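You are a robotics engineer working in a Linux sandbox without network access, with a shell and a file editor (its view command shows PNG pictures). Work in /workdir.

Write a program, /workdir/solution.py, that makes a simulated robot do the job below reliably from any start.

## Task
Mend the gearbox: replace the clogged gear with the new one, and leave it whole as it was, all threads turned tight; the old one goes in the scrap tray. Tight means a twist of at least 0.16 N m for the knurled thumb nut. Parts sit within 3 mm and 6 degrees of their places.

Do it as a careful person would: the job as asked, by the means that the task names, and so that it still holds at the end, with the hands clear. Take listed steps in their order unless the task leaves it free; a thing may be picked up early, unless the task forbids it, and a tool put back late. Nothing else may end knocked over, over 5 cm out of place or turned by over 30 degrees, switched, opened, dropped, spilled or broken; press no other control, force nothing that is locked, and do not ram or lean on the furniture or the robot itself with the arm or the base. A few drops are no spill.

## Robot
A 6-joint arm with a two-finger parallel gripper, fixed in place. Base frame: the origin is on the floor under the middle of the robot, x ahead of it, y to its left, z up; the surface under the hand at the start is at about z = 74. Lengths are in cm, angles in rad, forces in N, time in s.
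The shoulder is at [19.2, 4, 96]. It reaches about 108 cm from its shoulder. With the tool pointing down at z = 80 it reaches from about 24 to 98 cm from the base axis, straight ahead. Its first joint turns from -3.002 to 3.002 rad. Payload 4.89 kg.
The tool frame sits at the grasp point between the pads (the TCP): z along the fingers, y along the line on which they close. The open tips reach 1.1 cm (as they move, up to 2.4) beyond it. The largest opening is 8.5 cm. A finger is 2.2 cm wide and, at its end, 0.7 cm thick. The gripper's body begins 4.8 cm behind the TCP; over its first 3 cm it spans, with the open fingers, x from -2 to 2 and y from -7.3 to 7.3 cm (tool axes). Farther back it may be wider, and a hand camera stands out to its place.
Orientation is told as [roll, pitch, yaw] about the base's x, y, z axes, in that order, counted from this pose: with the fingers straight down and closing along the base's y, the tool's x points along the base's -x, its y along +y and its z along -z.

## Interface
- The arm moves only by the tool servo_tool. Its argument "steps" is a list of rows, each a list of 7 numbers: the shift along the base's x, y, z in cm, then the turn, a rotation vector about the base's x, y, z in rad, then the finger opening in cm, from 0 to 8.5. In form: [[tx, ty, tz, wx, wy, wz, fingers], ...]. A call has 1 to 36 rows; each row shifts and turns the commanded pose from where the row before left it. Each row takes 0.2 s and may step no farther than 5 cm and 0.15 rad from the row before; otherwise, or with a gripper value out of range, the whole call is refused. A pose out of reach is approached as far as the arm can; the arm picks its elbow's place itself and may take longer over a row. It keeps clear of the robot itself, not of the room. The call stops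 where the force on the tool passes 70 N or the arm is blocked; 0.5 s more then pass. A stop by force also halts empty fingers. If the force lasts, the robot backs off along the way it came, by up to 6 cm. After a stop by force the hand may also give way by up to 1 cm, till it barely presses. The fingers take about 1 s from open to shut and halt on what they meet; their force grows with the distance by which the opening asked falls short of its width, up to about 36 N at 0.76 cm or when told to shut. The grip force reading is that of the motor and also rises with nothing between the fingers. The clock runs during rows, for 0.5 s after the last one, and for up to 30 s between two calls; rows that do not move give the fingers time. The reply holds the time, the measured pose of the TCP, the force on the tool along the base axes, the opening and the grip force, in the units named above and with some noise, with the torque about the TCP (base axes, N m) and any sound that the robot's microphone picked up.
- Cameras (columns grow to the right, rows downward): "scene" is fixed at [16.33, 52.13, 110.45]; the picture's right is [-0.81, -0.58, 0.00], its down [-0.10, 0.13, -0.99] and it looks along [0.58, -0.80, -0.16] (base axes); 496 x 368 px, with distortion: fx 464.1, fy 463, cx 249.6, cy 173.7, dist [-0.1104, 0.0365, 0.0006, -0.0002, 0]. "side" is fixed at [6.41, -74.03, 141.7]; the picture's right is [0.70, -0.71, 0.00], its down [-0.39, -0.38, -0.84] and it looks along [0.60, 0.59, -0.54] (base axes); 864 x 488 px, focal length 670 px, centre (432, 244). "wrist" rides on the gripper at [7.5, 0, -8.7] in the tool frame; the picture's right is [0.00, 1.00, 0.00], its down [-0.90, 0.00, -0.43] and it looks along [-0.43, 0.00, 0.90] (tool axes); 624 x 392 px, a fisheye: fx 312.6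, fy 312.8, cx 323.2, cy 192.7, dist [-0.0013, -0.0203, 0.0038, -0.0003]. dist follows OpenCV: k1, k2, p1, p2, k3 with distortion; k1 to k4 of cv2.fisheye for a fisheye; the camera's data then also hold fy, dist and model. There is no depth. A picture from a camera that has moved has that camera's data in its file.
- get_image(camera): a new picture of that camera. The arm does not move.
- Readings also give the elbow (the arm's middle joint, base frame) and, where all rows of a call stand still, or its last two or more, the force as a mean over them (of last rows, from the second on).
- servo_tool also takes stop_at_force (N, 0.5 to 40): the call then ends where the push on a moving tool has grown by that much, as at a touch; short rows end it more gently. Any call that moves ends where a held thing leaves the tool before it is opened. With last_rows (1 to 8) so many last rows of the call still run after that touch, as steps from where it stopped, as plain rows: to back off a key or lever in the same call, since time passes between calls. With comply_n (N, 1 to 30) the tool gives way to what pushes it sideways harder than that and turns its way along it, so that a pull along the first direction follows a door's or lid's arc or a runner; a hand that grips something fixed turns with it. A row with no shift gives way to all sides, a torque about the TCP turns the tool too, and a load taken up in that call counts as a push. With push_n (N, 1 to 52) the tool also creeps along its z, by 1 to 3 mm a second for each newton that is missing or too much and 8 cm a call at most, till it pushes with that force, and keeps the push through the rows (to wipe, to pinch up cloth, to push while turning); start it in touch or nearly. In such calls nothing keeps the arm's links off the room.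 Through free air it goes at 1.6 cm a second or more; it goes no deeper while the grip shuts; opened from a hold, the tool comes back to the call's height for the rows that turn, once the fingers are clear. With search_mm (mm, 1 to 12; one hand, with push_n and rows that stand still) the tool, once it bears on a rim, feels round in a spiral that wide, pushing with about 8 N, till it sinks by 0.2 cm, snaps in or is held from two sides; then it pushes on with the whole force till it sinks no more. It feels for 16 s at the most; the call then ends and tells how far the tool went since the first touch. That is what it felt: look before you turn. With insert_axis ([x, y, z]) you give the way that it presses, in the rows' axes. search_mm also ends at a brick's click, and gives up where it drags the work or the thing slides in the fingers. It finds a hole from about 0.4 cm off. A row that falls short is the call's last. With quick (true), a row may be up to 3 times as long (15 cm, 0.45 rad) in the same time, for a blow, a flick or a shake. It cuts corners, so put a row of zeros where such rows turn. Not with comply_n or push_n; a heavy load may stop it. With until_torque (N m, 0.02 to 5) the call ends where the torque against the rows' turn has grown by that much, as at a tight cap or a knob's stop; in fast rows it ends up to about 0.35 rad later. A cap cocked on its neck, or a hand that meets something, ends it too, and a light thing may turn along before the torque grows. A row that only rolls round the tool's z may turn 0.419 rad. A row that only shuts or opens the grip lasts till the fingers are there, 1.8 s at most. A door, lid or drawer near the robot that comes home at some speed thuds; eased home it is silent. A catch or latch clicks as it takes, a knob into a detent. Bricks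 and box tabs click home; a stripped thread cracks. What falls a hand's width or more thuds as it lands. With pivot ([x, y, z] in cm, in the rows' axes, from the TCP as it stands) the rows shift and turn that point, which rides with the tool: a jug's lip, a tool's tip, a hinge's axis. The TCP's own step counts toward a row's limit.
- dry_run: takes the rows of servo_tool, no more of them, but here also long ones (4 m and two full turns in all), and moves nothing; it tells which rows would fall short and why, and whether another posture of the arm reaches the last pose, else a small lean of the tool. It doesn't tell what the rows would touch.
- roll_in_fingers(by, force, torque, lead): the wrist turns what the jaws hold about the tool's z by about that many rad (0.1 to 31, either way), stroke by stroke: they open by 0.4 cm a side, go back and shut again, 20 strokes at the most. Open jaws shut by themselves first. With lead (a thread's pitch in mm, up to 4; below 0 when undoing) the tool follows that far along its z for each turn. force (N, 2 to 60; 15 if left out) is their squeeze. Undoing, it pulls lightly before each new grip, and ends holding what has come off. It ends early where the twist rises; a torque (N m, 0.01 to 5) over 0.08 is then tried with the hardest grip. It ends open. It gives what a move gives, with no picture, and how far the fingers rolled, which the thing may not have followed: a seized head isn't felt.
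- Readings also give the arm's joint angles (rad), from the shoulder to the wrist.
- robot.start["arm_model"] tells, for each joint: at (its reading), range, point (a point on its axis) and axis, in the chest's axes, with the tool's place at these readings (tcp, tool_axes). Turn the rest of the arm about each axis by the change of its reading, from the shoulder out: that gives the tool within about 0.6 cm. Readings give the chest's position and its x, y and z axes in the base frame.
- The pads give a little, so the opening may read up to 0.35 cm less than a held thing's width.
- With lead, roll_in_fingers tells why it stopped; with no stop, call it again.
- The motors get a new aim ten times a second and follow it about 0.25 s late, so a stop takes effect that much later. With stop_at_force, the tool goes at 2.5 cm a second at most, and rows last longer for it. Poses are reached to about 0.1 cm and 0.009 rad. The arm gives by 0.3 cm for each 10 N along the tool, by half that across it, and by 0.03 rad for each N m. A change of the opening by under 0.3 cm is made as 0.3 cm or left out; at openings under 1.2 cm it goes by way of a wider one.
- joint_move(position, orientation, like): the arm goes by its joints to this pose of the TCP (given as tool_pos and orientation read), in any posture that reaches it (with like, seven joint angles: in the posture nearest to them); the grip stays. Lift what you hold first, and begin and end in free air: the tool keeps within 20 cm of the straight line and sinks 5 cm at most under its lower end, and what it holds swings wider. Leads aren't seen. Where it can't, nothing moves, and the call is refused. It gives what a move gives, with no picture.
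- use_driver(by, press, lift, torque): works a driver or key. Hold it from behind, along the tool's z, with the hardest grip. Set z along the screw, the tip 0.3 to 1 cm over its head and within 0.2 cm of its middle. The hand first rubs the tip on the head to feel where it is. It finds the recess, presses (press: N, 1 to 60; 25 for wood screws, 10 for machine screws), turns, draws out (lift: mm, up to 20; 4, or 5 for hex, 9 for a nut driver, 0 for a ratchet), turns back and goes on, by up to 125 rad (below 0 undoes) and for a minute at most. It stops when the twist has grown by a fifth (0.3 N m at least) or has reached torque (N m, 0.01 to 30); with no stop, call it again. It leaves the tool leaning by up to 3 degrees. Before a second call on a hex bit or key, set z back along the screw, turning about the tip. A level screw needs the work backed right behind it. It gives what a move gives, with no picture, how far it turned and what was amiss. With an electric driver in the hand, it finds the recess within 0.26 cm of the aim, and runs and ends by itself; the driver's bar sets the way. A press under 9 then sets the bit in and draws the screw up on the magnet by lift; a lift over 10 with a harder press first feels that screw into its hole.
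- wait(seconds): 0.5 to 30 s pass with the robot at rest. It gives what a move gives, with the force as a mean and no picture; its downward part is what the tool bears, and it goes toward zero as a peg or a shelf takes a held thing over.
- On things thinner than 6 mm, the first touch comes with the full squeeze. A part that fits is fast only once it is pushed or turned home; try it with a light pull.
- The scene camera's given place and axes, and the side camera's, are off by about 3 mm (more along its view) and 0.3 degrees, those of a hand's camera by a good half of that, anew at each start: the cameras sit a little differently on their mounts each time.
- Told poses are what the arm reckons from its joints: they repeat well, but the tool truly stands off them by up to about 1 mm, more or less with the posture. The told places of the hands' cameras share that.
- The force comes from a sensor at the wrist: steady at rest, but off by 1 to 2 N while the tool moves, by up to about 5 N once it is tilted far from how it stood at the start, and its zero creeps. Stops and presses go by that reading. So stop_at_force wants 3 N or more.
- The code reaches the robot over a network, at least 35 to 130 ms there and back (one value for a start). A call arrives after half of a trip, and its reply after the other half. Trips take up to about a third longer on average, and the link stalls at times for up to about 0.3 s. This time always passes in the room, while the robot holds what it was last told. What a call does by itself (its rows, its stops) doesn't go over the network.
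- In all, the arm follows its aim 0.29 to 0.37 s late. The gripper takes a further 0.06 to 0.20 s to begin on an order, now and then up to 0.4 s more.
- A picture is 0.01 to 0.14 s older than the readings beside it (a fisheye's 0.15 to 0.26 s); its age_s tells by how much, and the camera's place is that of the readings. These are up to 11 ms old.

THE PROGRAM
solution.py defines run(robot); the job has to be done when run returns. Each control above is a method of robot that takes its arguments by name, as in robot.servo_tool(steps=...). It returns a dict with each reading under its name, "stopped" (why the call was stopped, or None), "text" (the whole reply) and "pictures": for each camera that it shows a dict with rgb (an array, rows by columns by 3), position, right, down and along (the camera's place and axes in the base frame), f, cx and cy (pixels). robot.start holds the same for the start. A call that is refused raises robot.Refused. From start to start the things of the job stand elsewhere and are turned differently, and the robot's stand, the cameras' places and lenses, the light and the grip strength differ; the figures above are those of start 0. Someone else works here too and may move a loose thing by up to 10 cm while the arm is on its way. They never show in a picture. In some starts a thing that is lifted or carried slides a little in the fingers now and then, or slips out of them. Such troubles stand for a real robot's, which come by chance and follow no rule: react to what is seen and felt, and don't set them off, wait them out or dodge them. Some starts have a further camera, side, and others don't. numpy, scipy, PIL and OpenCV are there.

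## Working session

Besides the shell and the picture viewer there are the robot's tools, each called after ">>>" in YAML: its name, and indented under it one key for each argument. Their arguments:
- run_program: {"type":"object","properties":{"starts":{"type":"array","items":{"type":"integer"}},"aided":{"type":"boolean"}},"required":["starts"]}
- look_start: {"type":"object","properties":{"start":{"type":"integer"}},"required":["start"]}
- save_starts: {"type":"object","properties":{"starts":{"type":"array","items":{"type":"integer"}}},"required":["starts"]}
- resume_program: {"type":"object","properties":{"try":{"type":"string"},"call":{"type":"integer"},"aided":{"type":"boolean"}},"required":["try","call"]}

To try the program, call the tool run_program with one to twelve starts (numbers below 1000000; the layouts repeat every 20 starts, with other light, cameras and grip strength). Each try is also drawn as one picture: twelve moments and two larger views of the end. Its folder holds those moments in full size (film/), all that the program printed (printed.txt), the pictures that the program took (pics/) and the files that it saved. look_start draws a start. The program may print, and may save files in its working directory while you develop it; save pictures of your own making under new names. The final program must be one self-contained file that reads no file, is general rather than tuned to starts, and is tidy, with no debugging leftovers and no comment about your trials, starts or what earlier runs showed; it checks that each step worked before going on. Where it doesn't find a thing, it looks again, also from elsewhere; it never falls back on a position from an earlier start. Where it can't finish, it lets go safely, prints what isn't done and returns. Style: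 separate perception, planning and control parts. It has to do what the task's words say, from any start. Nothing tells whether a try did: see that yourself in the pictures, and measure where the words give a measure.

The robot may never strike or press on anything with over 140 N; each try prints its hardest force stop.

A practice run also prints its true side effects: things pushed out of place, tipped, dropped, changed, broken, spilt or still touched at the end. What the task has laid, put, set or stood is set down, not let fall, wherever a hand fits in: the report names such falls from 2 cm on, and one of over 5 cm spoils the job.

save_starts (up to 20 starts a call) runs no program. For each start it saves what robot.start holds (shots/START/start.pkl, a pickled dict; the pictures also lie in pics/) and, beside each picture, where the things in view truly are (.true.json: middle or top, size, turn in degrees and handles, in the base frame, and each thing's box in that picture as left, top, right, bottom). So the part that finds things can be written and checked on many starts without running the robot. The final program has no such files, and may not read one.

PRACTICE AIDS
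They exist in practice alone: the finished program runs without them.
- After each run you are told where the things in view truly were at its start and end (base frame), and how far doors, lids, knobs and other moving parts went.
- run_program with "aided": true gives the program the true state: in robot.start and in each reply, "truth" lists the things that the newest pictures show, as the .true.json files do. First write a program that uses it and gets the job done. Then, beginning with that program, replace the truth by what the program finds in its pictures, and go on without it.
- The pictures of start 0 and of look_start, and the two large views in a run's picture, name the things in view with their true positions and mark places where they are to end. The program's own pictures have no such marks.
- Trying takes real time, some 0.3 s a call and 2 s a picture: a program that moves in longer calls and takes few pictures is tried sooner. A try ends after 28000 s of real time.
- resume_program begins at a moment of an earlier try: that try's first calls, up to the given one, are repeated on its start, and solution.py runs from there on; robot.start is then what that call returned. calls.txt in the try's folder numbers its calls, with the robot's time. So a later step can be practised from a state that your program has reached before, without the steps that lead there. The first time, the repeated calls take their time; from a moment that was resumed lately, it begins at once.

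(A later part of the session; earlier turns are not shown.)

```bash
cd /workdir && cat src/a_models.py && sed -n 1,200p src/b_view.py
```

```text
"""Mends the extruder gearbox: strips it, swaps the clogged gear and builds it up again.

Lengths are in cm, angles in rad, forces in N. A pose is a 4 x 4 matrix in the base frame.
"""
from collections import namedtuple
from functools import cached_property, lru_cache
from itertools import product

import cv2
import numpy as np
from scipy import ndimage
from scipy.spatial import ConvexHull
from scipy.spatial.transform import Rotation


# ======================================================================================
# Geometry and the shapes of the things
# ======================================================================================

def pose_of(position=(0, 0, 0), turn=(0, 0, 0)):
    """The pose with this position and this rotation vector."""
    pose = np.eye(4)
    pose[:3, :3] = Rotation.from_rotvec(np.array(turn, float)).as_matrix()
    pose[:3, 3] = position
    return pose


def level_pose(x, y, z, yaw=0.0):
    return pose_of((x, y, z), (0, 0, yaw))


def shifted(pose, shift):
    return pose_of(shift) @ pose


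def raised(pose, height):
    return shifted(pose, (0, 0, height))


def turned(pose, turn, pivot=None):
    """The pose turned by a rotation vector about a pivot, or else about its own origin."""
    pivot = pose[:3, 3] if pivot is None else pivot
    return pose_of(pivot, turn) @ shifted(pose, -pivot)


def inverse(pose):
    return np.linalg.inv(pose)


def transform(pose, points):
    return np.asarray(points, float) @ pose[:3, :3].T + pose[:3, 3]


def turn_between(start, end):
    return Rotation.from_matrix(end[:3, :3] @ start[:3, :3].T).as_rotvec()


def yaw_of(pose):
    return np.arctan2(pose[1, 0], pose[0, 0])


def tilt_of(pose):
    return np.arccos(np.clip(pose[2, 2], -1, 1))


def lean_of(pose):
    """The least turn that brings a z that points straight down to this pose's z."""
    return (np.pi - tilt_of(pose)) * unit(np.cross(pose[:3, 2], (0, 0, 1)) + 1e-12)


def wrap(angle, period=2 * np.pi):
    return (angle + period / 2) % period - period / 2


def length(vector):
    return float(np.linalg.norm(vector))


def unit(vector):
    return np.asarray(vector) / length(vector)


UP = np.array([0.0, 0.0, 1.0])
FINGERS_DOWN = pose_of(turn=(0, np.pi, 0))
QUARTER, HALF = np.pi / 2, np.pi
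NOMINAL_TABLE, OPEN = 74.0, 8.5
SLACK = 1.1  # by how much the fingers stand wider than a part on their way to it
TRAVEL_HEIGHT = 17.5  # of the TCP over the table: whatever the hand carries clears the gearbox

TABLE, HAND, BORE, GREEN, ORANGE, BLACK, BRASS, RED, CLOGGED, WHITE, SILVER, STEEL = range(12)
END_FACE = 100  # added to the paint where the flat end of a cylinder is lit unlike its side

Solid = namedtuple("Solid", "round x y half_x half_y bottom top paint sharp")


def box(x, y, half_x, half_y, bottom, top, paint, sharp=True):
    return Solid(False, x, y, half_x, half_y, bottom, top, paint, sharp)


def cylinder(x, y, radius, bottom, top, paint, sharp=True):
    return Solid(True, x, y, radius, radius, bottom, top, paint, sharp)


def circle_points(x, y, z, radius, spacing):
    angle = np.linspace(0, 2 * np.pi, max(20, int(2 * np.pi * radius / spacing)), endpoint=False)
    cos, sin, zero = np.cos(angle), np.sin(angle), np.zeros_like(angle)
    return np.c_[x + radius * cos, y + radius * sin, z + zero, -sin, cos, zero]


def line_points(start, end, spacing):
    start, span = np.array(start, float), np.subtract(end, start)
    count = max(1, int(length(span) / spacing))
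    share = (np.arange(count)[:, None] + 1) / (count + 1)
    return np.c_[start + share * span, np.tile(span / length(span), (count, 1))]


def circle_crossing(origin, rays, x, y, radius):
    """Where each ray enters and leaves each endless upright cylinder."""
    dx, dy = origin[0] - x, origin[1] - y
    square = rays[:, :1] ** 2 + rays[:, 1:2] ** 2
    middle = -(rays[:, :1] * dx + rays[:, 1:2] * dy) / square
    gap = middle ** 2 - (dx ** 2 + dy ** 2 - radius ** 2) / square
    half = np.where(gap > 0, np.sqrt(np.abs(gap)), -1e6)
    return middle - half, middle + half


class Shape:
    """A union of boxes and upright cylinders, with upright bores (x, y, radius) through it."""

    EDGE_SPACING = 0.16

    def __init__(self, solids, bores=()):
        self.solids, self.bores = solids, np.array(bores, float).reshape(-1, 3)
        self.low = np.array([(s.x - s.half_x, s.y - s.half_y, s.bottom) for s in solids])
        self.high = np.array([(s.x + s.half_x, s.y + s.half_y, s.top) for s in solids])
        self.round = np.array([s.round for s in solids])
        self.paints = np.array([s.paint for s in solids])
        self.sharp = np.array([s.sharp for s in solids])
        self.centre = (self.low.min(0) + self.high.max(0)) / 2
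        self.size = self.high.max(0) - self.low.min(0)
        self.faceted = self.round & np.isin(self.paints, (BRASS, WHITE, SILVER))

    def distances(self, points):
        """The signed distance of each point from each solid."""
        offset = np.abs(points[:, None] - (self.low + self.high) / 2)
        half = (self.high - self.low) / 2
        beyond = offset - half
        radial = np.hypot(offset[..., 0], offset[..., 1]) - half[:, 0]
        beyond[:, self.round, :2] = np.stack([radial, np.full_like(radial, -1e3)], -1)[:, self.round]
        return np.linalg.norm(np.maximum(beyond, 0), axis=2) + np.minimum(beyond.max(2), 0)

    def edges_of(self, s):
        """Points and tangents along the edges of one solid."""
        step = self.EDGE_SPACING
        if s.round:
            return np.vstack([circle_points(s.x, s.y, z, s.half_x, step) for z in (s.bottom, s.top)])
        corners = [(s.x + i * s.half_x, s.y + j * s.half_y)
                   for i, j in ((-1, -1), (1, -1), (1, 1), (-1, 1))]
        lines = [(*corner, z, 0, 0, 1) for corner in corners for z in (s.bottom, s.top)]
        for first, second in zip(corners, corners[1:] + corners[:1]):
            lines += [line_points((*first, z), (*second, z), step) for z in (s.bottom, s.top)]
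            lines.append(line_points((*first, s.bottom), (*first, s.top), step))
        return np.vstack(lines)

    def exposed(self, edges, index):
        """Those edge points of a solid that no other solid covers."""
        others = np.delete(self.distances(edges[:, :3]), index, axis=1)
        return edges[(others > -0.01).all(1)]

    @cached_property
    def skeleton(self):
        """Points along the edges of all solids."""
        return np.vstack([self.edges_of(s) for s in self.solids])[:, :3]

    @cached_property
    def filling(self):
        """Points that are spread evenly through the inside."""
        points = self.centre + self.size * np.random.default_rng(0).uniform(-0.5, 0.5, (3000, 3))
        return points[self.distances(points).min(1) < 0]

    @cached_property
    def hull(self):
        """The outermost points, which are enough to tell how low the shape reaches in any pose."""
        return self.skeleton[ConvexHull(self.skeleton).vertices]

    @cached_property
    def edges(self):
        """Points and tangents along all sharp edges."""
        found = [self.exposed(self.edges_of(s), i) for i, s in enumerate(self.solids) if s.sharp]
        for x, y, radius in self.bores:
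            pierced = [s for s in self.solids if abs(x - s.x) < s.half_x and abs(y - s.y) < s.half_y]
            for z in (min(s.bottom for s in pierced), max(s.top for s in pierced)):
                found.append(circle_points(x, y, z, radius, self.EDGE_SPACING / 3))
        return np.vstack(found)

    def outlines(self, eye):
        """The sharp edges together with the flanks of the cylinders as seen from the eye."""
        found = [self.edges]
        for s in self.solids:
            distance = np.hypot(eye[0] - s.x, eye[1] - s.y)
            if s.round and s.sharp and distance > 1.2 * s.half_x:
                for side in (-1, 1):
                    angle = np.arctan2(eye[1] - s.y, eye[0] - s.x) + side * np.arccos(s.half_x / distance)
                    foot = (s.x + s.half_x * np.cos(angle), s.y + s.half_x * np.sin(angle))
                    found.append(line_points((*foot, s.bottom), (*foot, s.top), self.EDGE_SPACING))
        return np.vstack(found)

    def cast(self, origin, rays):
        """The depth, the paint and the solid that each ray meets first; a miss is infinitely deep."""
        rays = np.where(np.abs(rays) < 1e-9, 1e-9, rays)
        first, second = (self.low - origin) / rays[:, None], (self.high - origin) / rays[:, None]
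        near, far = np.minimum(first, second), np.maximum(first, second)
        if self.round.any():
            middle = (self.low + self.high)[self.round] / 2
            radius = (self.high - self.low)[self.round, 0] / 2
            near[:, self.round, 0], far[:, self.round, 0] = circle_crossing(
                origin, rays, middle[:, 0], middle[:, 1], radius)
        paint = self.paints + END_FACE * (self.faceted & (near.argmax(2) == 2))
        near, far = near.max(2), far.min(2)
        for bore in self.bores:
            enter, leave = circle_crossing(origin, rays, *bore)
            inside = (near > enter) & (near < leave)
            near = np.where(inside, leave, near)
            paint = np.where(inside & (paint != BLACK), BORE, paint)
        depth = np.where((near < far) & (near > 0), near, np.inf)
        nearest = np.arange(len(rays)), depth.argmin(1)
        return depth[nearest], paint[nearest], nearest[1]


Body = namedtuple("Body", "shape pose")


def joined(bodies):
    """One shape from bodies that are only shifted against each other; bores are left out."""
    solids = []
    for shape, pose in bodies:
        x, y, z = pose[:3, 3]
        solids += [s._replace(x=s.x + x, y=s.y + y, bottom=s.bottom + z, top=s.top + z)
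                   for s in shape.solids]
    return Shape(solids)


def middle_of(body):
    return transform(body.pose, body.shape.centre)


def bottom_of(body):
    return transform(body.pose, body.shape.hull)[:, 2].min()


def clearance(points, bodies):
    """The distance of each point from the nearest of the bodies; below zero inside of one."""
    return np.min([np.full(len(points), np.inf)]
                  + [body.shape.distances(transform(inverse(body.pose), points)).min(1) for body in bodies], axis=0)


def resting(body, spot):
    """The body's pose, shifted so that its middle is over the spot and it rests on that level."""
    middle = middle_of(body)
    return shifted(body.pose, (spot[0] - middle[0], spot[1] - middle[1], spot[2] - bottom_of(body)))


# Heights on the gearbox count from the table; x runs through both studs, y towards the pinion.
STUDS = (-4.2, 4.2)
PLATE_TOP, PINION_TOP, SHAFT_TOP, STUD_TOP = 5.8, 8.3, 9.2, 10.85

FRAME = Shape(
    [box(0, 1.0, 6.12, 5.93, 0, 1.05, STEEL),
     box(0, 1.05, 4.2, 3.6, 1.05, 5.05, STEEL, sharp=False),
     box(0, 1.1, 5.32, 4.42, 5.05, PLATE_TOP, GREEN),
     cylinder(0, 3.15, 0.9, 7.2, PINION_TOP, BRASS, sharp=False),
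     cylinder(0, 3.15, 0.25, PLATE_TOP, 7.2, STEEL, sharp=False),
     cylinder(0, 0, 0.25, PLATE_TOP, SHAFT_TOP, STEEL, sharp=False)]
    + [cylinder(x, 0, 0.245, PLATE_TOP, 10.65, STEEL) for x in STUDS])

NEW_GEAR = Shape([cylinder(0, 0, 0.885, 0, 1.4, BRASS)], [(0, 0, 0.27)])

OLD_GEAR = Shape([cylinder(0, 0, 0.885, 0, 1.4, CLOGGED)], [(0, 0, 0.27)])

GUIDE = Shape(
    [box(x, 0, 1.745, 1.38, 0, 1.73, ORANGE) for x in (-2.915, 2.915)]
    + [cylinder(x, 0, 0.785, 0, 1.73, ORANGE) for x in STUDS]
    + [cylinder(0, 0, 1.39, 1.47, 1.73, ORANGE), box(0, -1.71, 1.14, 1.16, 1.47, 1.73, ORANGE),
       box(-4.95, -0.95, 0.3, 0.2, 0.5, 0.9, WHITE, sharp=False)],
    [(x, 0, 0.29) for x in STUDS] + [(0, 0, 0.33)])

WHEEL = Shape(
    [cylinder(0, 0, 2.5, 0, 0.75, WHITE, sharp=False), cylinder(0, 0, 0.9, 0.75, 1.75, WHITE)],
    [(0, 0, 0.275)])

COVER = Shape(
    [box(0, 0, 3.57, 2.67, 1.86, 2.12, GREEN), box(0, 0, 1.2, 2.7, 1.2, 2.1, GREEN, sharp=False)]
    + [box(x, 0, 0.46, 1.36, 0, 2.12, GREEN) for x in STUDS]
    + [cylinder(x, 0, 0.785, 0, 2.12, GREEN) for x in STUDS],
    [(x, 0, 0.29) for x in STUDS])

FAN = Shape(
    [box(0, 0, 1.99, 1.99, 0.25, 1.35, BLACK), box(0, 0, 3.7, 1.09, 0, 0.25, BLACK)]
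    + [cylinder(x, 0, 1.09, 0, 0.25, BLACK) for x in STUDS],
    [(x, 0, 0.27) for x in STUDS])

NUT = Shape([cylinder(0, 0, 1.18, 1.38, 2.47, SILVER), cylinder(0, 0, 0.6, 0, 1.38, SILVER)],
            [(0, 0, 0.255)])

TRAY_FLOOR = 0.4
TRAY = Shape(
    [box(0, 0, 4.45, 5.5, 0, TRAY_FLOOR, RED)]
    + [box(x, 0, 0.175, 5.5, 0, 2.95, RED) for x in (-4.275, 4.275)]
    + [box(0, y, 4.45, 0.2, 0, 2.95, RED) for y in (-5.3, 5.3)]
    + [box(x, 0, 0.22, 5.43, 2.55, 2.92, RED) for x in (-4.62, 4.62)]
    + [box(0, y, 4.36, 0.46, 2.05, 2.75, RED) for y in (-5.9, 5.9)]
    + [box(x, 0, 0.01, 3.9, 0.4, 2.1, STEEL, sharp=False) for x in (-4.46, 4.46)])


# How a part is held: the middle between the pads in the part's frame, the width there, and the
# axis of the part along which the fingers close (None for any way across a round part).
Hold = namedtuple("Hold", "point width axis")

# holds: the first is the usual one, with the TCP `height` over the part's foot. symmetry: how
# often the part repeats in one turn. seat_yaw: the hand's yaw against the gearbox at the seat.
# entry: the top of what the part slides onto. leans: the turns about x in which it can rest.
# landings: the tilts at which it may be let go on its way to standing upright.
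Kind = namedtuple("Kind", "shape paint holds height symmetry seat_yaw entry leans landings")

ROUND, TIPPING_FLAT = 64, (0, 0.5, 0.8, 1.05)
NEW_GEAR_KIND = Kind(NEW_GEAR, BRASS, [Hold((0, 0, 0.7), 1.78, None), Hold((0, 0, 0.7), 1.4, 2)],
                     2.65, ROUND, 1.05, SHAFT_TOP, (0, QUARTER), (0, 0.4))
OLD_GEAR_KIND = NEW_GEAR_KIND._replace(shape=OLD_GEAR, paint=CLOGGED)
GUIDE_KIND = Kind(GUIDE, ORANGE, [Hold((x, y, 0.87), width, axis)
                                  for y, width, axis in ((0, 2.8, 1), (0, 1.73, 2), (-0.7, 1.73, 2))
                                  for x in (2.4, -2.4)],
                  3.0, 1, 0, STUD_TOP, (0, HALF, -QUARTER, QUARTER), TIPPING_FLAT)
WHEEL_KIND = Kind(WHEEL, WHITE, [Hold((0, 0, 1.3), 1.8, None), Hold((0, 0, 0.38), 5.05, None)],
                  3.35, 32, 0, SHAFT_TOP, (0, HALF, 2.6), (*TIPPING_FLAT, 1.23))
COVER_KIND = Kind(COVER, GREEN, [Hold((0, 0, 1.65), 5.4, 1)]
                  + [Hold((x, 0, 1.06), width, axis) for width, axis in ((2.72, 1), (2.12, 2)) for x in STUDS],
                  3.4, 2, 0, STUD_TOP, (0, HALF, QUARTER), TIPPING_FLAT)
FAN_KIND = Kind(FAN, BLACK, [Hold((0, 0, 0.75), 4.0, 1), Hold((0, 0, 0.68), 1.35, 2)]
                + [Hold((x, 0, 0.12), 2.18, 1) for x in (-3.7, 3.7)],
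                2.5, 2, 0, STUD_TOP, (0, HALF, QUARTER), TIPPING_FLAT)
NUT_KIND = Kind(NUT, SILVER, [Hold((0, 0, 1.92), 2.35, None), Hold((0, 0, 0.55), 1.2, None),
                              Hold((0, 0, 1.23), 2.47, 2)],
                3.75, ROUND, 0, STUD_TOP, (0, HALF, QUARTER, 1.17), (0, QUARTER))
TRAY_KIND = Kind(TRAY, RED, [], None, 2, None, None, (0,), ())

# From the bottom up: each part's name, kind and seat on the gearbox.
STACK = [("clogged gear", OLD_GEAR_KIND, (0, 0, PLATE_TOP)),
         ("filament guide", GUIDE_KIND, (0, 0, PLATE_TOP)),
         ("large gear", WHEEL_KIND, (0, 0, 7.55)),
         ("gear cover", COVER_KIND, (0, 0, 7.55)),
         ("fan bracket", FAN_KIND, (0, 0, 9.7)),
         ("first thumb nut", NUT_KIND, (STUDS[1], 0, 10.0)),
         ("second thumb nut", NUT_KIND, (STUDS[0], 0, 10.0))]


def attitudes(leans, symmetry):
    """Rotations, some 15 degrees apart, that cover the ways in which a thing can rest."""
    found = []
    for lean in leans:
        span = 2 * np.pi / (symmetry if np.isclose(lean % HALF, 0) else 1)
        found += [level_pose(0, 0, 0, yaw) @ pose_of(turn=(lean, 0, 0)) for yaw in np.arange(0, span, 0.262)]
    return found


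def any_attitudes(symmetry):
    """Rotations that are spread over all that there are."""
    turns = Rotation.random(max(900 // symmetry, 160), random_state=0).as_rotvec()
    return [pose_of(turn=turn) for turn in turns]


def tip_reach(opening):
    """How far the fingertips reach beyond the TCP at this opening."""
    return float(np.interp(opening, [0, 2.4, 4, 5.5, 7, 8.5], [2.41, 2.39, 2.24, 1.99, 1.6, 1.07]))


@lru_cache(maxsize=None)
def hand_shape(opening):
    """The fingers, their links and the gripper's body in the tool frame."""
    tip, half = tip_reach(opening), opening / 2
    solids = [box(0, 0, 2.2, 7.3, -7.8, -4.6, HAND)]
    for side in (-1, 1):
        inner = min(half, 0.6 * half + 0.8) - 0.1
        solids += [box(0, side * (half + 0.36), 1.16, 0.42, tip - 3.9, tip + 0.05, HAND),
                   box(0, side * (half + 1.1), 1.1, 0.45, tip - 3.9, tip - 0.75, HAND)]
        for outer, back, front in ((3.8 + 0.82 * half, tip - 5.2, tip - 3.5), (5 + 0.54 * half, -5, tip - 5.2)):
            solids.append(box(0, side * (inner + outer) / 2, 2.0, (outer - inner) / 2, back, front, HAND))
    return Shape(solids)


WRIST = Shape([cylinder(0, 0, 4.6, -depth - 3, -depth, HAND) for depth in np.arange(7.8, 30, 3)]
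              + [box(7.5, 0, 2.0, 2.4, -12.5, -7.6, HAND), box(-5, 0, 1.2, 2.2, -14, -9, HAND)])
JOINT = Shape([cylinder(0, 0, 6, -6, 6, HAND)])
SHOULDER, ARM_OFFSET = np.array([6.0, 0.0, 96.0]), 13.4  # the arm works in a plane beside this point
WRIST_DEPTH, WRIST_LINK = 24.2, 10.0  # from the TCP to the last joint, and from there to the one before


# ======================================================================================
# Perception
# ======================================================================================

GLARE = 250  # where a picture is brighter than this, pale things can't be told apart by their tint


class Mount:
    """What is learnt about the hand camera: a shift and a turn off its told place, and by how
    many pixels bright areas spread into dark ones."""

    SPREAD = np.array([0.15, 0.15, 0.3, 0.004, 0.004, 0.004, 0.3])

    def __init__(self):
        self.error = np.zeros(7)


class View:
    """One picture of the hand camera, with its geometry and the hand that stands in it."""

    def __init__(self, picture, mount, hand, carried=()):
        self.mount, self.hand, self.carried = mount, hand, carried
        self.told = np.eye(4)
        self.told[:3] = np.array([picture[k] for k in ("right", "down", "along", "position")]).T
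        self.told[:3, :3] = Rotation.from_matrix(self.told[:3, :3]).as_matrix()
        self.rgb = cv2.GaussianBlur(np.asarray(picture["rgb"], np.float32), (0, 0), 0.6)
        self.focal = np.array([picture["f"], picture["fy"]])
        self.middle = np.array([picture["cx"], picture["cy"]]) - 0.5
        self.angles = np.linspace(0, 1.4, 1500)
        lens = np.polyval([*picture["dist"][::-1], 1], self.angles ** 2)
        self.radii = np.maximum.accumulate(self.angles * lens)

    @property
    def pose(self):
        return self.told @ pose_of(self.mount.error[:3], self.mount.error[3:6])

    @property
    def eye(self):
        return self.pose[:3, 3]

    def project(self, points):
        local = transform(inverse(self.pose), points)
        across = np.hypot(local[..., 0], local[..., 1]) + 1e-9
        radius = np.interp(np.arctan2(across, local[..., 2]), self.angles, self.radii, right=1e3)
        return self.middle + self.focal * local[..., :2] * (radius / across)[..., None]

    def rays(self, pixels):
        flat = (np.asarray(pixels, float) - self.middle) / self.focal
        radius = np.hypot(flat[..., 0], flat[..., 1])[..., None] + 1e-9
        angle = np.interp(radius, self.radii, self.angles)
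        return np.concatenate([flat * np.sin(angle) / radius, np.cos(angle)], -1) @ self.pose[:3, :3].T

    def on_level(self, pixels, height):
        """The points at this height that the pixels show."""
        rays = self.rays(pixels)
        return self.eye + rays * ((height - self.eye[2]) / np.minimum(rays[..., 2:], -1e-3))

    def shows(self, pixels, margin=6):
        """Whether the pixels lie well inside the picture and its lens circle."""
        inside = ((pixels >= margin) & (pixels < np.array(self.rgb.shape[1::-1]) - margin)).all(-1)
        return inside & (np.linalg.norm((pixels - self.middle) / self.focal, axis=-1) < 0.96)

    def cast(self, pixels, bodies):
        """The depth, the paint and the index of the body that each pixel should show."""
        rays, eye = self.rays(pixels), self.eye
        depth, paint = np.full(len(rays), np.inf), np.full(len(rays), TABLE)
        owner = np.full(len(rays), -1)
        for index, body in enumerate([*bodies, self.hand, *self.carried]):
            centre, size = middle_of(body) - eye, length(body.shape.size)
            close = np.flatnonzero(centre @ centre - (rays @ centre) ** 2 < size ** 2 / 4)
            if len(close):
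                hit, colour, _ = body.shape.cast(transform(inverse(body.pose), eye),
                                                 rays[close] @ body.pose[:3, :3])
                nearer = hit < depth[close]
                close = close[nearer]
                depth[close], paint[close], owner[close] = hit[nearer], colour[nearer], index
        return depth, paint, owner

    def pixels_round(self, points, margin=0, count=600):
        """An even grid of about so many pixels over the box in which the points appear."""
        corners = np.clip(self.project(points), 0, self.rgb.shape[1::-1])
        low, high = corners.min(0) - margin, corners.max(0) + margin
        step = max(1, int(np.sqrt(np.prod(high - low) / count)))
        grid = np.mgrid[int(low[0]):int(high[0]):step, int(low[1]):int(high[1]):step].reshape(2, -1).T
        return grid[self.shows(grid)]

    def explained(self, bodies):
        """The pixels whose colour is accounted for by the table, the hand or a body at or next to them."""
        height, width = self.rgb.shape[:2]
        grid = np.moveaxis(np.mgrid[1:height:3, 1:width:3], 0, -1)[..., ::-1]
        depth, shown, _ = np.reshape(self.cast(grid.reshape(-1, 2), bodies), (3, *grid.shape[:2]))

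        def near(region, cells):
            return cv2.resize(cv2.dilate(region.astype(np.uint8), disc(cells)), (width, height)) > 0

        found = np.zeros((height, width), bool)
        for paint in np.unique(shown):
            found |= near(shown == paint, 3) & self.masks.get(paint % END_FACE, True)
        # A thing as pale as the table or as red as the tray's floor still has an outline.
        tray_depth = np.where(shown == RED, -depth * self.rays(grid)[..., 2], 0)
        plain = (shown == TABLE) | (tray_depth > max(tray_depth.max() - TRAY_FLOOR - 0.05, 0))
        outlines = (np.linalg.norm(self.edges, axis=2) > 0.99) & ~near(~plain, 5)
        return found & (cv2.morphologyEx(outlines.astype(np.uint8), cv2.MORPH_CLOSE, disc(21)) == 0)

    @cached_property
    def edges(self):
        """The picture's edges as thin lines; see edge_field."""
        field = edge_field(self.rgb)
        thin = cv2.Canny(self.rgb.astype(np.uint8), 14, 20, L2gradient=True) > 0
        return field * (thin / np.hypot(np.linalg.norm(field, axis=2), 3))[..., None].astype(np.float32)

    @cached_property
    def masks(self):
        """For each paint the pixels that could show it, judged against the table's colour."""
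        brightness = self.rgb.mean(2)
        table = np.median(self.rgb[brightness > 0.6 * np.percentile(brightness, 90)], axis=0)
        relative = (self.rgb + 4) / (table + 4)
        hue, saturation, value = np.moveaxis(cv2.cvtColor(relative, cv2.COLOR_RGB2HSV), 2, 0)
        hue = wrap(hue, 360)
        warmth = np.log(relative[..., 0] / relative[..., 2])
        bare = (saturation < 0.25) & (warmth < 0.09) & (relative[..., 1] < 1.09 * relative[..., 2])
        surround = cv2.medianBlur(np.where(bare & (value > 0.7), 150 * value, 150).clip(0, 255).astype(np.uint8), 61)
        bare &= 150 * value < 1.12 * surround  # polished metal may mirror the lamps
        strong, pale = (saturation > 0.45) & (value > 0.15), saturation < 0.4
        grey = pale & ~(bare & (value > 0.4))
        tintless = np.maximum(self.rgb.max(2), table.max()) > GLARE
        return {TABLE: bare & (value > 0.4),
                GREEN: (saturation > 0.2) & (value > 0.16) & (hue > 100) & (hue < 175),
                ORANGE: strong & (hue > 12) & (hue < 31),
                BRASS: (saturation > 0.3) & (value > 0.15) & (hue > 26) & (hue < 62),
                RED: strong & (np.abs(hue) < 13),
                CLOGGED: (saturation > 0.3) & (hue > -13) & (hue < 65) & ((hue < 13) | (value < 0.36)),
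                BLACK: (value < 0.22) | (grey & (value < 0.65)),
                WHITE: (grey | (pale & tintless)) & (value > 0.3),
                SILVER: pale}


def disc(diameter):
    steps = np.arange(diameter) - diameter // 2
    return (np.hypot(steps, steps[:, None]) < diameter / 2).astype(np.uint8)


def edge_field(image):
    """For each pixel a vector as long as the slope, at twice its angle: so either side may be bright."""
    across, down = (cv2.Sobel(image, -1, *order, scale=1 / 8) for order in ((1, 0), (0, 1)))
    xx, yy, xy = (across ** 2).sum(2), (down ** 2).sum(2), (across * down).sum(2)
    return np.dstack([xx - yy, 2 * xy]) / np.sqrt(xx + yy + 1e-6)[..., None]


def sample(image, pixels):
    """The image's values at pixel positions, which have any shape that ends in 2."""
    flat = pixels.reshape(-1, 2).astype(np.float32)
    padded = np.pad(flat, ((0, 1000 - len(flat) % 1000), (0, 0))).reshape(-1, 1000, 2)
    values = cv2.remap(image, padded, None, cv2.INTER_LINEAR, borderMode=cv2.BORDER_REPLICATE)
    return values.reshape(-1, image.shape[2])[:len(flat)].reshape(*pixels.shape[:-1], image.shape[2])


Contour = namedtuple("Contour", "points pixels normals")


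def visible_contour(view, body, others):
    """The points of a body's edges at which two different paints should meet in the view."""
    edges = body.shape.outlines(transform(inverse(body.pose), view.eye))
    world = transform(body.pose, edges[:, :3])
    pixels = view.project(world)
    along = view.project(world + 0.01 * edges[:, 3:] @ body.pose[:3, :3].T) - pixels
    normals = along[:, ::-1] * (1, -1) / (np.linalg.norm(along, axis=1, keepdims=True) + 1e-12)
    keep = np.flatnonzero(view.shows(pixels))
    probes = pixels[keep] + np.array([0, -0.7, 0.7, -2.5, 2.5])[:, None, None] * normals[keep]
    depth, paint, _ = view.cast(probes.reshape(-1, 2), [body, *others])
    depth, paint = depth.reshape(5, -1), paint.reshape(5, -1)
    unhidden = depth[0] > np.linalg.norm(world[keep] - view.eye, axis=1) - 0.03
    clean = (paint[1] != paint[2]) & (paint[1] == paint[3]) & (paint[2] == paint[4])
    keep = keep[unhidden & clean & (paint != HAND).all(0)]
    return Contour(edges[keep, :3], pixels[keep], normals[keep])


def nearest_edges(view, contour, reach):
    """For each contour point the picture's edge across it: its offset, weight and bright side."""
    steps = np.arange(-reach - 1, reach + 1.01, 0.5)
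    line = contour.pixels[:, None] + steps[:, None] * contour.normals[:, None]
    sideways = contour.normals[:, None, ::-1] * (1, -1)
    profile = sum(sample(view.rgb, line + side * sideways) for side in (-1, 0, 1)) / 3
    change = profile[:, 2:] - profile[:, :-2]
    slope = np.linalg.norm(change, axis=2) / np.sqrt(3)
    before, here, after = slope[:, :-2], slope[:, 1:-1], slope[:, 2:]
    appeal = np.sqrt(here) * ((here >= before) & (here > after)) * np.exp(-(steps[2:-2] / reach) ** 2)
    best = np.arange(len(appeal)), appeal.argmax(1)
    bend = np.minimum(before[best] - 2 * here[best] + after[best], -1e-6)
    offset = steps[2:-2][best[1]] + 0.25 * np.clip((before[best] - after[best]) / bend, -2, 2)
    weight = np.clip((here[best] - 2.5) / 8, 0, 1) * (appeal[best] > 0)
    return offset, weight, np.sign(change[:, 1:-1][best].sum(1))


# How far a thing may be shifted along and turned about x, y and z from where it is expected.
ON_TABLE = (1.0, 1.0, 0.002, 0.002, 0.002, 0.3)
ON_STUDS = (0.05, 0.05, 0.3, 0.01, 0.01, 0.01)
IN_FINGERS = (0.3, 0.03, 0.3, 0.003, 0.05, 0.01)
```

>>> run_program:
  starts: [804,805,806,807,808,809,810,811,812,813,814,815]
  aided: false

```text
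start 804: the program ran to its end; ended at 893 s after 428 calls; force stops 0; side effects: none; picture: runs/070_start804/film.png
truly, at the start (base frame, cm): new gear middle [65.8, -13.9, 74.7], turned 37.0 degrees; filament guide middle [68.0, -25.7, 80.7], turned -90.0 degrees; large reduction gear middle [68.0, -25.0, 82.4], turned -90.0 degrees; gear cover middle [68.0, -25.0, 82.6], turned -90.0 degrees; bracket fan middle [68.0, -25.0, 84.4], turned -90.0 degrees; knurled thumb nut middle [63.8, -25.0, 85.2], turned -90.0 degrees; knurled thumb nut middle [72.2, -25.0, 85.2], turned -90.0 degrees; clogged gear middle [68.0, -25.0, 80.5], turned -90.0 degrees; scrap tray top [74.0, -55.0, 74.4], turned -90.0 degrees
truly, at the end (base frame, cm): new gear middle [68.0, -24.9, 80.5], turned 155.0 degrees; filament guide middle [68.0, -25.7, 80.7], turned -90.0 degrees; large reduction gear middle [68.0, -25.0, 82.4], turned -81.0 degrees; gear cover middle [68.0, -25.0, 82.6], turned -90.0 degrees; bracket fan middle [68.0, -25.0, 84.4], turned -90.0 degrees; knurled thumb nut middle [63.8, -24.9, 85.2], turned -5.0 degrees; knurled thumb nut middle [72.2, -24.9, 85.2], turned 3.0 degrees; clogged gear middle [74.0, -55.0, 75.1], turned -150.0 degrees; scrap tray top [74.0, -55.0, 74.4], turned -90.0 degrees; scrap tray middle [74.0, -55.0, 75.5], turned -90.0 degrees
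fit the large gear: it slipped out of the fingers
The gearbox is mended.

start 805: the program ran to its end; ended at 1039 s after 474 calls; force stops 0; side effects: none; picture: runs/070_start805/film.png
truly, at the start (base frame, cm): new gear middle [61.5, -27.2, 74.7], turned 172.0 degrees; filament guide middle [63.0, -15.7, 80.7], turned -90.0 degrees; large reduction gear middle [63.0, -15.0, 82.4], turned -90.0 degrees; gear cover middle [63.0, -15.0, 82.6], turned -90.0 degrees; bracket fan middle [63.0, -15.0, 84.4], turned -90.0 degrees; knurled thumb nut middle [58.8, -15.0, 85.2], turned -90.0 degrees; knurled thumb nut middle [67.2, -15.0, 85.2], turned -90.0 degrees; clogged gear middle [63.0, -15.0, 80.5], turned -90.0 degrees; scrap tray top [69.0, -45.0, 74.4], turned -90.0 degrees
truly, at the end (base frame, cm): new gear middle [63.0, -15.0, 80.5], turned -126.0 degrees; filament guide middle [63.0, -15.7, 80.7], turned -90.0 degrees; large reduction gear middle [63.0, -15.0, 82.4], turned -90.0 degrees; gear cover middle [63.0, -15.0, 82.6], turned -90.0 degrees; bracket fan middle [63.0, -15.0, 84.4], turned -90.0 degrees; knurled thumb nut middle [58.8, -14.9, 85.2], turned -5.0 degrees; knurled thumb nut middle [67.2, -14.9, 85.2], turned 0.0 degrees; clogged gear middle [69.0, -45.0, 75.1], turned -150.0 degrees; scrap tray top [69.0, -45.0, 74.4], turned -90.0 degrees; scrap tray middle [69.0, -45.0, 75.5], turned -90.0 degrees; leaflet middle [87.2, -22.1, 87.3], turned -94.0 degrees
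fit the filament guide: it slipped out of the fingers
fit the filament guide: it slipped out of the fingers
The gearbox is mended.

start 806: the program ran to its end; ended at 854 s after 410 calls; force stops 0; side effects: none; picture: runs/070_start806/film.png
truly, at the start (base frame, cm): new gear middle [55.5, -0.1, 74.7], turned 24.0 degrees; filament guide middle [58.0, -10.7, 80.7], turned -90.0 degrees; large reduction gear middle [58.0, -10.0, 82.4], turned -90.0 degrees; gear cover middle [58.0, -10.0, 82.6], turned -90.0 degrees; bracket fan middle [58.0, -10.0, 84.4], turned -90.0 degrees; knurled thumb nut middle [53.8, -10.0, 85.2], turned -90.0 degrees; knurled thumb nut middle [62.2, -10.0, 85.2], turned -90.0 degrees; clogged gear middle [58.0, -10.0, 80.5], turned -90.0 degrees; scrap tray top [64.0, -40.0, 74.4], turned -90.0 degrees
truly, at the end (base frame, cm): new gear middle [58.0, -10.0, 80.5], turned 154.0 degrees; filament guide middle [58.0, -10.7, 80.7], turned -90.0 degrees; large reduction gear middle [58.0, -10.0, 82.4], turned -90.0 degrees; gear cover middle [58.0, -9.9, 82.6], turned -90.0 degrees; bracket fan middle [58.0, -10.0, 84.4], turned -90.0 degrees; knurled thumb nut middle [53.8, -9.9, 85.2], turned -1.0 degrees; knurled thumb nut middle [62.2, -9.9, 85.2], turned 4.0 degrees; clogged gear middle [64.0, -39.9, 75.1], turned -150.0 degrees; scrap tray top [64.0, -40.0, 74.4], turned -90.0 degrees; scrap tray middle [64.0, -40.0, 75.5], turned -90.0 degrees
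take off the fan bracket: it slipped out of the fingers
The gearbox is mended.

start 807: the program ran to its end; ended at 890 s after 420 calls; force stops 0; side effects: none; picture: runs/070_start807/film.png
truly, at the start (base frame, cm): new gear middle [69.7, -16.3, 74.7], turned 134.0 degrees; filament guide middle [73.0, -5.7, 80.7], turned -90.0 degrees; large reduction gear middle [73.0, -5.0, 82.4], turned -90.0 degrees; gear cover middle [73.0, -5.0, 82.6], turned -90.0 degrees; bracket fan middle [73.0, -5.0, 84.4], turned -90.0 degrees; knurled thumb nut middle [68.8, -5.0, 85.2], turned -90.0 degrees; knurled thumb nut middle [77.2, -5.0, 85.2], turned -90.0 degrees; scrap tray top [79.0, -35.0, 74.4], turned -90.0 degrees
truly, at the end (base frame, cm): new gear middle [73.0, -4.9, 80.5], turned -164.0 degrees; filament guide middle [73.0, -5.8, 80.7], turned -90.0 degrees; large reduction gear middle [73.0, -4.9, 82.4], turned -90.0 degrees; gear cover middle [73.0, -5.0, 82.6], turned -90.0 degrees; bracket fan middle [73.0, -4.9, 84.4], turned -90.0 degrees; knurled thumb nut middle [68.8, -4.9, 85.2], turned 14.0 degrees; knurled thumb nut middle [77.2, -4.9, 85.2], turned 3.0 degrees; clogged gear middle [79.0, -34.9, 75.1], turned -116.0 degrees; scrap tray top [79.0, -35.0, 74.4], turned -90.0 degrees; scrap tray middle [79.0, -35.0, 75.5], turned -90.0 degrees; leaflet middle [104.5, -6.4, 87.3], turned -74.0 degrees
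scrap the clogged gear: it slipped out of the fingers
The gearbox is mended.

start 808: the program ran to its end; ended at 822 s after 398 calls; force stops 0; side effects: none; picture: runs/070_start808/film.png
truly, at the start (base frame, cm): new gear middle [56.9, 8.2, 74.7], turned 126.0 degrees; filament guide middle [63.0, -5.7, 80.7], turned -90.0 degrees; large reduction gear middle [63.0, -5.0, 82.4], turned -90.0 degrees; gear cover middle [63.0, -5.0, 82.6], turned -90.0 degrees; bracket fan middle [63.0, -5.0, 84.4], turned -90.0 degrees; knurled thumb nut middle [58.8, -5.0, 85.2], turned -90.0 degrees; knurled thumb nut middle [67.2, -5.0, 85.2], turned -90.0 degrees; scrap tray top [69.0, -35.0, 74.4], turned -90.0 degrees; leaflet middle [92.0, 5.2, 87.3], turned -99.0 degrees
truly, at the end (base frame, cm): new gear middle [63.1, -5.0, 80.5], turned -172.0 degrees; filament guide middle [63.0, -5.7, 80.7], turned -90.0 degrees; large reduction gear middle [63.0, -5.0, 82.4], turned -90.0 degrees; gear cover middle [63.0, -5.0, 82.6], turned -90.0 degrees; bracket fan middle [63.0, -5.0, 84.4], turned -90.0 degrees; knurled thumb nut middle [58.8, -5.0, 85.2], turned 8.0 degrees; knurled thumb nut middle [67.2, -5.0, 85.2], turned 10.0 degrees; clogged gear middle [69.1, -35.0, 75.1], turned -150.0 degrees; scrap tray top [69.0, -35.0, 74.4], turned -90.0 degrees; scrap tray middle [69.0, -35.0, 75.5], turned -90.0 degrees
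The gearbox is mended.

start 809: the program ran to its end; ended at 1016 s after 473 calls; force stops 0; side effects: none; picture: runs/070_start809/film.png
truly, at the start (base frame, cm): new gear middle [45.0, -9.5, 74.7], turned 93.0 degrees; filament guide middle [63.0, -15.7, 80.7], turned -90.0 degrees; large reduction gear middle [63.0, -15.0, 82.4], turned -90.0 degrees; gear cover middle [63.0, -15.0, 82.6], turned -90.0 degrees; bracket fan middle [63.0, -15.0, 84.4], turned -90.0 degrees; knurled thumb nut middle [58.8, -15.0, 85.2], turned -90.0 degrees; knurled thumb nut middle [67.2, -15.0, 85.2], turned -90.0 degrees; scrap tray top [69.0, -45.0, 74.4], turned -90.0 degrees
truly, at the end (base frame, cm): new gear middle [63.0, -15.0, 80.5], turned 155.0 degrees; filament guide middle [63.0, -15.8, 80.7], turned -90.0 degrees; large reduction gear middle [63.0, -14.9, 82.4], turned -90.0 degrees; gear cover middle [63.0, -15.0, 82.6], turned -90.0 degrees; bracket fan middle [63.0, -14.9, 84.4], turned -90.0 degrees; knurled thumb nut middle [58.8, -15.0, 85.2], turned 149.0 degrees; knurled thumb nut middle [67.2, -15.0, 85.2], turned 0.0 degrees; clogged gear middle [69.0, -44.9, 75.1], turned -150.0 degrees; scrap tray top [69.0, -45.0, 74.4], turned -90.0 degrees; scrap tray middle [69.0, -45.0, 75.5], turned -90.0 degrees; leaflet middle [95.9, -22.5, 87.3], turned -76.0 degrees
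The gearbox is mended.

start 810: the program ran to its end; ended at 816 s after 400 calls; force stops 0; side effects: none; picture: runs/070_start810/film.png
truly, at the start (base frame, cm): new gear middle [83.9, -23.7, 74.7], turned 71.0 degrees; filament guide middle [73.0, -15.7, 80.7], turned -90.0 degrees; large reduction gear middle [73.0, -15.0, 82.4], turned -90.0 degrees; gear cover middle [73.0, -15.0, 82.6], turned -90.0 degrees; bracket fan middle [73.0, -15.0, 84.4], turned -90.0 degrees; knurled thumb nut middle [68.8, -15.0, 85.2], turned -90.0 degrees; knurled thumb nut middle [77.2, -15.0, 85.2], turned -90.0 degrees; scrap tray top [79.0, -45.0, 74.4], turned -90.0 degrees
truly, at the end (base frame, cm): new gear middle [73.0, -15.0, 80.5], turned 121.0 degrees; filament guide middle [73.0, -15.7, 80.7], turned -90.0 degrees; large reduction gear middle [73.0, -15.0, 82.4], turned -90.0 degrees; gear cover middle [73.0, -14.9, 82.6], turned -90.0 degrees; bracket fan middle [73.0, -14.9, 84.4], turned -90.0 degrees; knurled thumb nut middle [68.8, -14.9, 85.2], turned -2.0 degrees; knurled thumb nut middle [77.2, -14.9, 85.2], turned -110.0 degrees; clogged gear middle [79.1, -45.0, 75.1], turned -150.0 degrees; scrap tray top [79.0, -45.0, 74.4], turned -90.0 degrees; scrap tray middle [79.0, -45.0, 75.5], turned -90.0 degrees; leaflet middle [103.9, -15.4, 87.3], turned -82.0 degrees
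The gearbox is mended.

start 811: the program ran to its end; ended at 804 s after 399 calls; force stops 0; side effects: none; picture: runs/070_start811/film.png
truly, at the start (base frame, cm): new gear middle [52.4, -34.8, 74.7], turned -173.0 degrees; filament guide middle [58.0, -20.7, 80.7], turned -90.0 degrees; large reduction gear middle [58.0, -20.0, 82.4], turned -90.0 degrees; gear cover middle [58.0, -20.0, 82.6], turned -90.0 degrees; bracket fan middle [58.0, -20.0, 84.4], turned -90.0 degrees; knurled thumb nut middle [53.8, -20.0, 85.2], turned -90.0 degrees; knurled thumb nut middle [62.2, -20.0, 85.2], turned -90.0 degrees; scrap tray top [64.0, -50.0, 74.4], turned -90.0 degrees
truly, at the end (base frame, cm): new gear middle [58.0, -20.0, 80.5], turned -112.0 degrees; filament guide middle [58.0, -20.7, 80.7], turned -90.0 degrees; large reduction gear middle [58.0, -20.0, 82.4], turned -90.0 degrees; gear cover middle [58.0, -20.0, 82.6], turned -90.0 degrees; bracket fan middle [58.0, -20.0, 84.4], turned -90.0 degrees; knurled thumb nut middle [53.8, -20.0, 85.2], turned -3.0 degrees; knurled thumb nut middle [62.2, -20.0, 85.2], turned -30.0 degrees; clogged gear middle [64.0, -50.0, 75.1], turned -150.0 degrees; scrap tray top [64.0, -50.0, 74.4], turned -90.0 degrees; scrap tray middle [64.0, -50.0, 75.5], turned -90.0 degrees; leaflet middle [87.8, -29.4, 87.3], turned -72.0 degrees
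The gearbox is mended.

start 812: the program ran to its end; ended at 871 s after 422 calls; force stops 0; side effects: none; picture: runs/070_start812/film.png
truly, at the start (base frame, cm): new gear middle [74.3, -33.7, 74.7], turned -27.0 degrees; filament guide middle [68.0, -25.7, 80.7], turned -90.0 degrees; large reduction gear middle [68.0, -25.0, 82.4], turned -90.0 degrees; gear cover middle [68.0, -25.0, 82.6], turned -90.0 degrees; bracket fan middle [68.0, -25.0, 84.4], turned -90.0 degrees; knurled thumb nut middle [63.8, -25.0, 85.2], turned -90.0 degrees; knurled thumb nut middle [72.2, -25.0, 85.2], turned -90.0 degrees; scrap tray top [74.0, -55.0, 74.4], turned -90.0 degrees
truly, at the end (base frame, cm): new gear middle [68.0, -25.0, 80.5], turned 69.0 degrees; filament guide middle [68.0, -25.8, 80.7], turned -90.0 degrees; large reduction gear middle [68.0, -25.0, 82.4], turned -90.0 degrees; gear cover middle [68.0, -25.0, 82.6], turned -89.0 degrees; bracket fan middle [68.0, -25.0, 84.4], turned -90.0 degrees; knurled thumb nut middle [63.8, -24.9, 85.2], turned -4.0 degrees; knurled thumb nut middle [72.2, -24.9, 85.2], turned -1.0 degrees; clogged gear middle [74.0, -55.0, 75.1], turned -147.0 degrees; scrap tray top [74.0, -55.0, 74.4], turned -90.0 degrees; scrap tray middle [74.0, -55.0, 75.5], turned -90.0 degrees
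fit the gear cover: it has shifted in the fingers
The gearbox is mended.

start 813: the program ran to its end; ended at 811 s after 407 calls; force stops 0; side effects: none; picture: runs/070_start813/film.png
truly, at the start (base frame, cm): new gear middle [75.2, -14.2, 74.7], turned -58.0 degrees; filament guide middle [68.0, -5.7, 80.7], turned -90.0 degrees; large reduction gear middle [68.0, -5.0, 82.4], turned -90.0 degrees; gear cover middle [68.0, -5.0, 82.6], turned -90.0 degrees; bracket fan middle [68.0, -5.0, 84.4], turned -90.0 degrees; knurled thumb nut middle [63.8, -5.0, 85.2], turned -90.0 degrees; knurled thumb nut middle [72.2, -5.0, 85.2], turned -90.0 degrees; scrap tray top [74.0, -35.0, 74.4], turned -90.0 degrees
truly, at the end (base frame, cm): new gear middle [68.0, -5.0, 80.5], turned 15.0 degrees; filament guide middle [68.0, -5.7, 80.7], turned -90.0 degrees; large reduction gear middle [68.0, -5.0, 82.4], turned -80.0 degrees; gear cover middle [68.0, -5.0, 82.6], turned -90.0 degrees; bracket fan middle [68.0, -5.0, 84.4], turned -90.0 degrees; knurled thumb nut middle [63.8, -5.0, 85.2], turned -3.0 degrees; knurled thumb nut middle [72.2, -5.0, 85.2], turned 14.0 degrees; clogged gear middle [74.0, -34.9, 75.1], turned -149.0 degrees; scrap tray top [74.0, -35.0, 74.4], turned -90.0 degrees; scrap tray middle [74.0, -35.0, 75.5], turned -90.0 degrees
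The gearbox is mended.

start 814: the program ran to its end; ended at 854 s after 407 calls; force stops 0; side effects: none; picture: runs/070_start814/film.png
truly, at the start (base frame, cm): new gear middle [73.9, -28.2, 74.7], turned 74.0 degrees; filament guide middle [68.0, -15.7, 80.7], turned -90.0 degrees; large reduction gear middle [68.0, -15.0, 82.4], turned -90.0 degrees; gear cover middle [68.0, -15.0, 82.6], turned -90.0 degrees; bracket fan middle [68.0, -15.0, 84.4], turned -90.0 degrees; knurled thumb nut middle [63.8, -15.0, 85.2], turned -90.0 degrees; knurled thumb nut middle [72.2, -15.0, 85.2], turned -90.0 degrees; clogged gear middle [68.0, -15.0, 80.5], turned -90.0 degrees; scrap tray top [74.0, -45.0, 74.4], turned -90.0 degrees
truly, at the end (base frame, cm): new gear middle [68.0, -15.0, 80.5], turned 125.0 degrees; filament guide middle [68.0, -15.7, 80.7], turned -90.0 degrees; large reduction gear middle [68.0, -15.0, 82.4], turned -89.0 degrees; gear cover middle [68.1, -14.9, 82.6], turned 90.0 degrees; bracket fan middle [67.9, -15.0, 84.4], turned -90.0 degrees; knurled thumb nut middle [63.8, -15.0, 85.2], turned 1.0 degrees; knurled thumb nut middle [72.2, -15.0, 85.2], turned 2.0 degrees; clogged gear middle [74.0, -44.9, 75.1], turned -150.0 degrees; scrap tray top [74.0, -45.0, 74.4], turned -90.0 degrees; scrap tray middle [74.0, -45.0, 75.5], turned -90.0 degrees
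take off the gear cover: it slipped out of the fingers
The gearbox is mended.

start 815: the program ran to its end; ended at 865 s after 430 calls; force stops 0; side effects: none; picture: runs/070_start815/film.png
truly, at the start (base frame, cm): new gear middle [53.5, -18.3, 74.7], turned 106.0 degrees; filament guide middle [63.0, -10.7, 80.7], turned -90.0 degrees; large reduction gear middle [63.0, -10.0, 82.4], turned -90.0 degrees; gear cover middle [63.0, -10.0, 82.6], turned -90.0 degrees; bracket fan middle [63.0, -10.0, 84.4], turned -90.0 degrees; knurled thumb nut middle [58.8, -10.0, 85.2], turned -90.0 degrees; knurled thumb nut middle [67.2, -10.0, 85.2], turned -90.0 degrees; scrap tray top [69.0, -40.0, 74.4], turned -90.0 degrees
truly, at the end (base frame, cm): new gear middle [63.0, -10.0, 80.5], turned 167.0 degrees; filament guide middle [63.1, -10.7, 80.7], turned -90.0 degrees; large reduction gear middle [63.0, -10.0, 82.4], turned -90.0 degrees; gear cover middle [63.0, -10.0, 82.6], turned -90.0 degrees; bracket fan middle [63.0, -10.0, 84.4], turned -90.0 degrees; knurled thumb nut middle [58.8, -10.0, 85.2], turned -1.0 degrees; knurled thumb nut middle [67.2, -10.0, 85.2], turned -1.0 degrees; clogged gear middle [69.0, -40.0, 75.1], turned -150.0 degrees; scrap tray top [69.0, -40.0, 74.4], turned -90.0 degrees; scrap tray middle [69.0, -40.0, 75.5], turned -90.0 degrees
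fit the gear cover: it has shifted in the fingers
fit the fan bracket: it has shifted in the fingers
The gearbox is mended.
```

View /workdir/runs/070_start814/film.png

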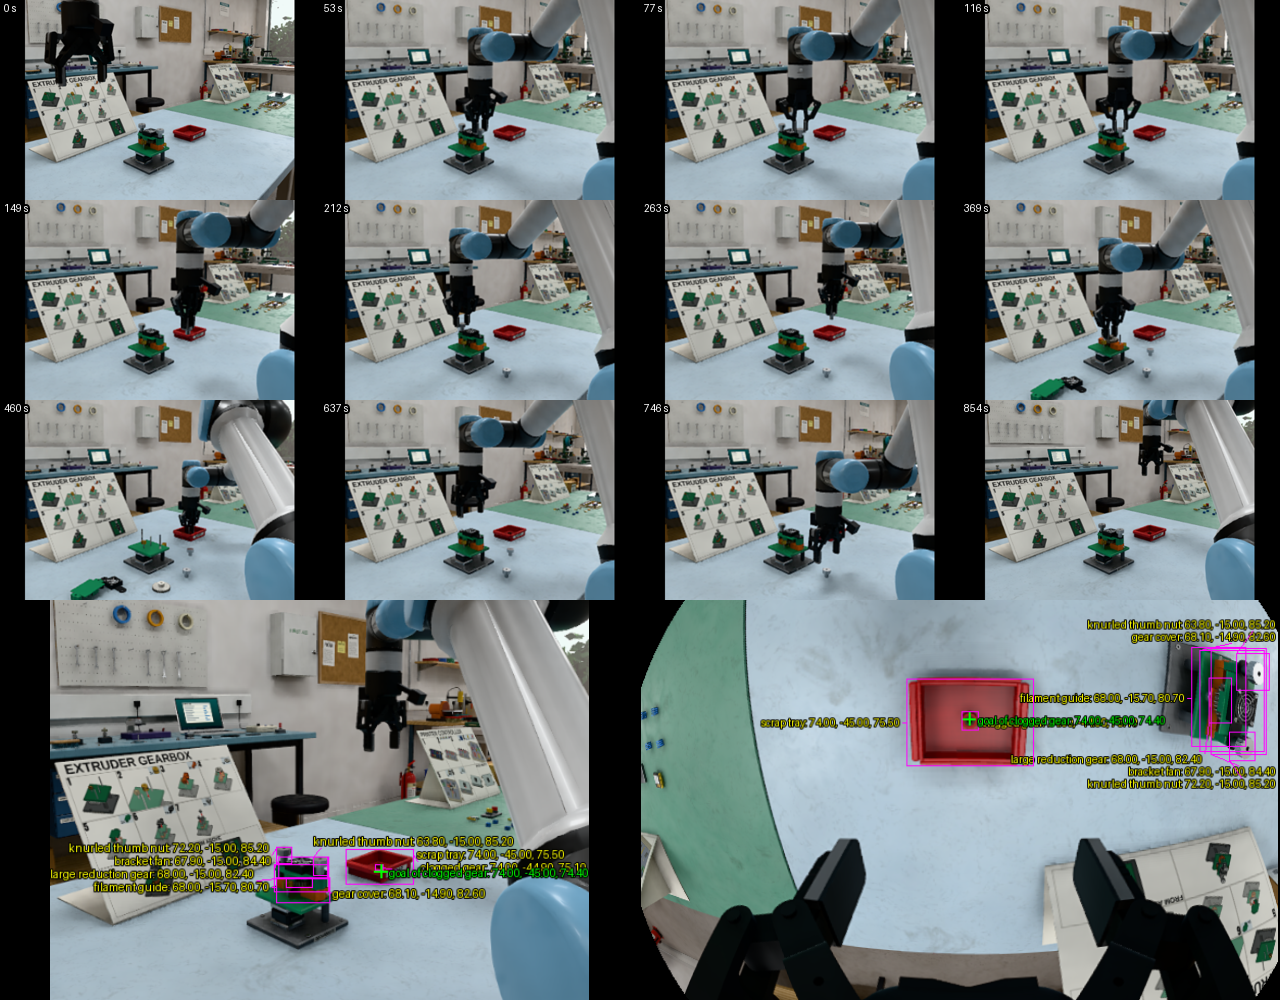

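```bash
cd /workdir && ls runs/070_start814 runs/070_start814/pics | head -80; cat runs/070_start814/printed.txt; cat lg.py
```

```text
runs/070_start814:
calls.txt
film
film.png
pics
printed.txt
solution.py

runs/070_start814/pics:
000_scene.json
000_scene.png
000_side.json
000_side.png
000_wrist.json
000_wrist.png
001_wrist.json
001_wrist.png
004_wrist.json
004_wrist.png
006_wrist.json
006_wrist.png
009_wrist.json
009_wrist.png
012_wrist.json
012_wrist.png
089_wrist.json
089_wrist.png
153_wrist.json
153_wrist.png
161_wrist.json
161_wrist.png
171_wrist.json
171_wrist.png
179_wrist.json
179_wrist.png
185_wrist.json
185_wrist.png
188_wrist.json
188_wrist.png
193_wrist.json
193_wrist.png
198_wrist.json
198_wrist.png
209_wrist.json
209_wrist.png
219_wrist.json
219_wrist.png
226_wrist.json
226_wrist.png
238_wrist.json
238_wrist.png
246_wrist.json
246_wrist.png
250_wrist.json
250_wrist.png
257_wrist.json
257_wrist.png
259_wrist.json
259_wrist.png
263_wrist.json
263_wrist.png
272_wrist.json
272_wrist.png
277_wrist.json
277_wrist.png
280_wrist.json
280_wrist.png
291_wrist.json
291_wrist.png
298_wrist.json
298_wrist.png
301_wrist.json
301_wrist.png
309_wrist.json
309_wrist.png
315_wrist.json
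315_wrist.png
318_wrist.json
318_wrist.png
328_wrist.json
take off the gear cover: it slipped out of the fingers
The gearbox is mended.
import sys,re
d,a,b=sys.argv[1],float(sys.argv[2]),float(sys.argv[3]); t=0
for l in open(f'runs/{d}/log.txt'):
    l=re.sub(r'( tw [-0-9.]+ ?(stop)?)+','',l.rstrip()); m=re.match(r'\[([\d.]+)\]',l)
    if m: t=float(m[1])
    if a<=t<=b and not l.startswith('   in hand') and not (len(sys.argv)>4 and re.search(sys.argv[4],l)):
        l=re.sub(r'(\d\.\d\d)\d',r'\1',l); l=re.sub(r' +',' ',l).replace(' thumb nut',' nut').replace('[ ','[').replace(', ',',')
        print(l[:175])
```

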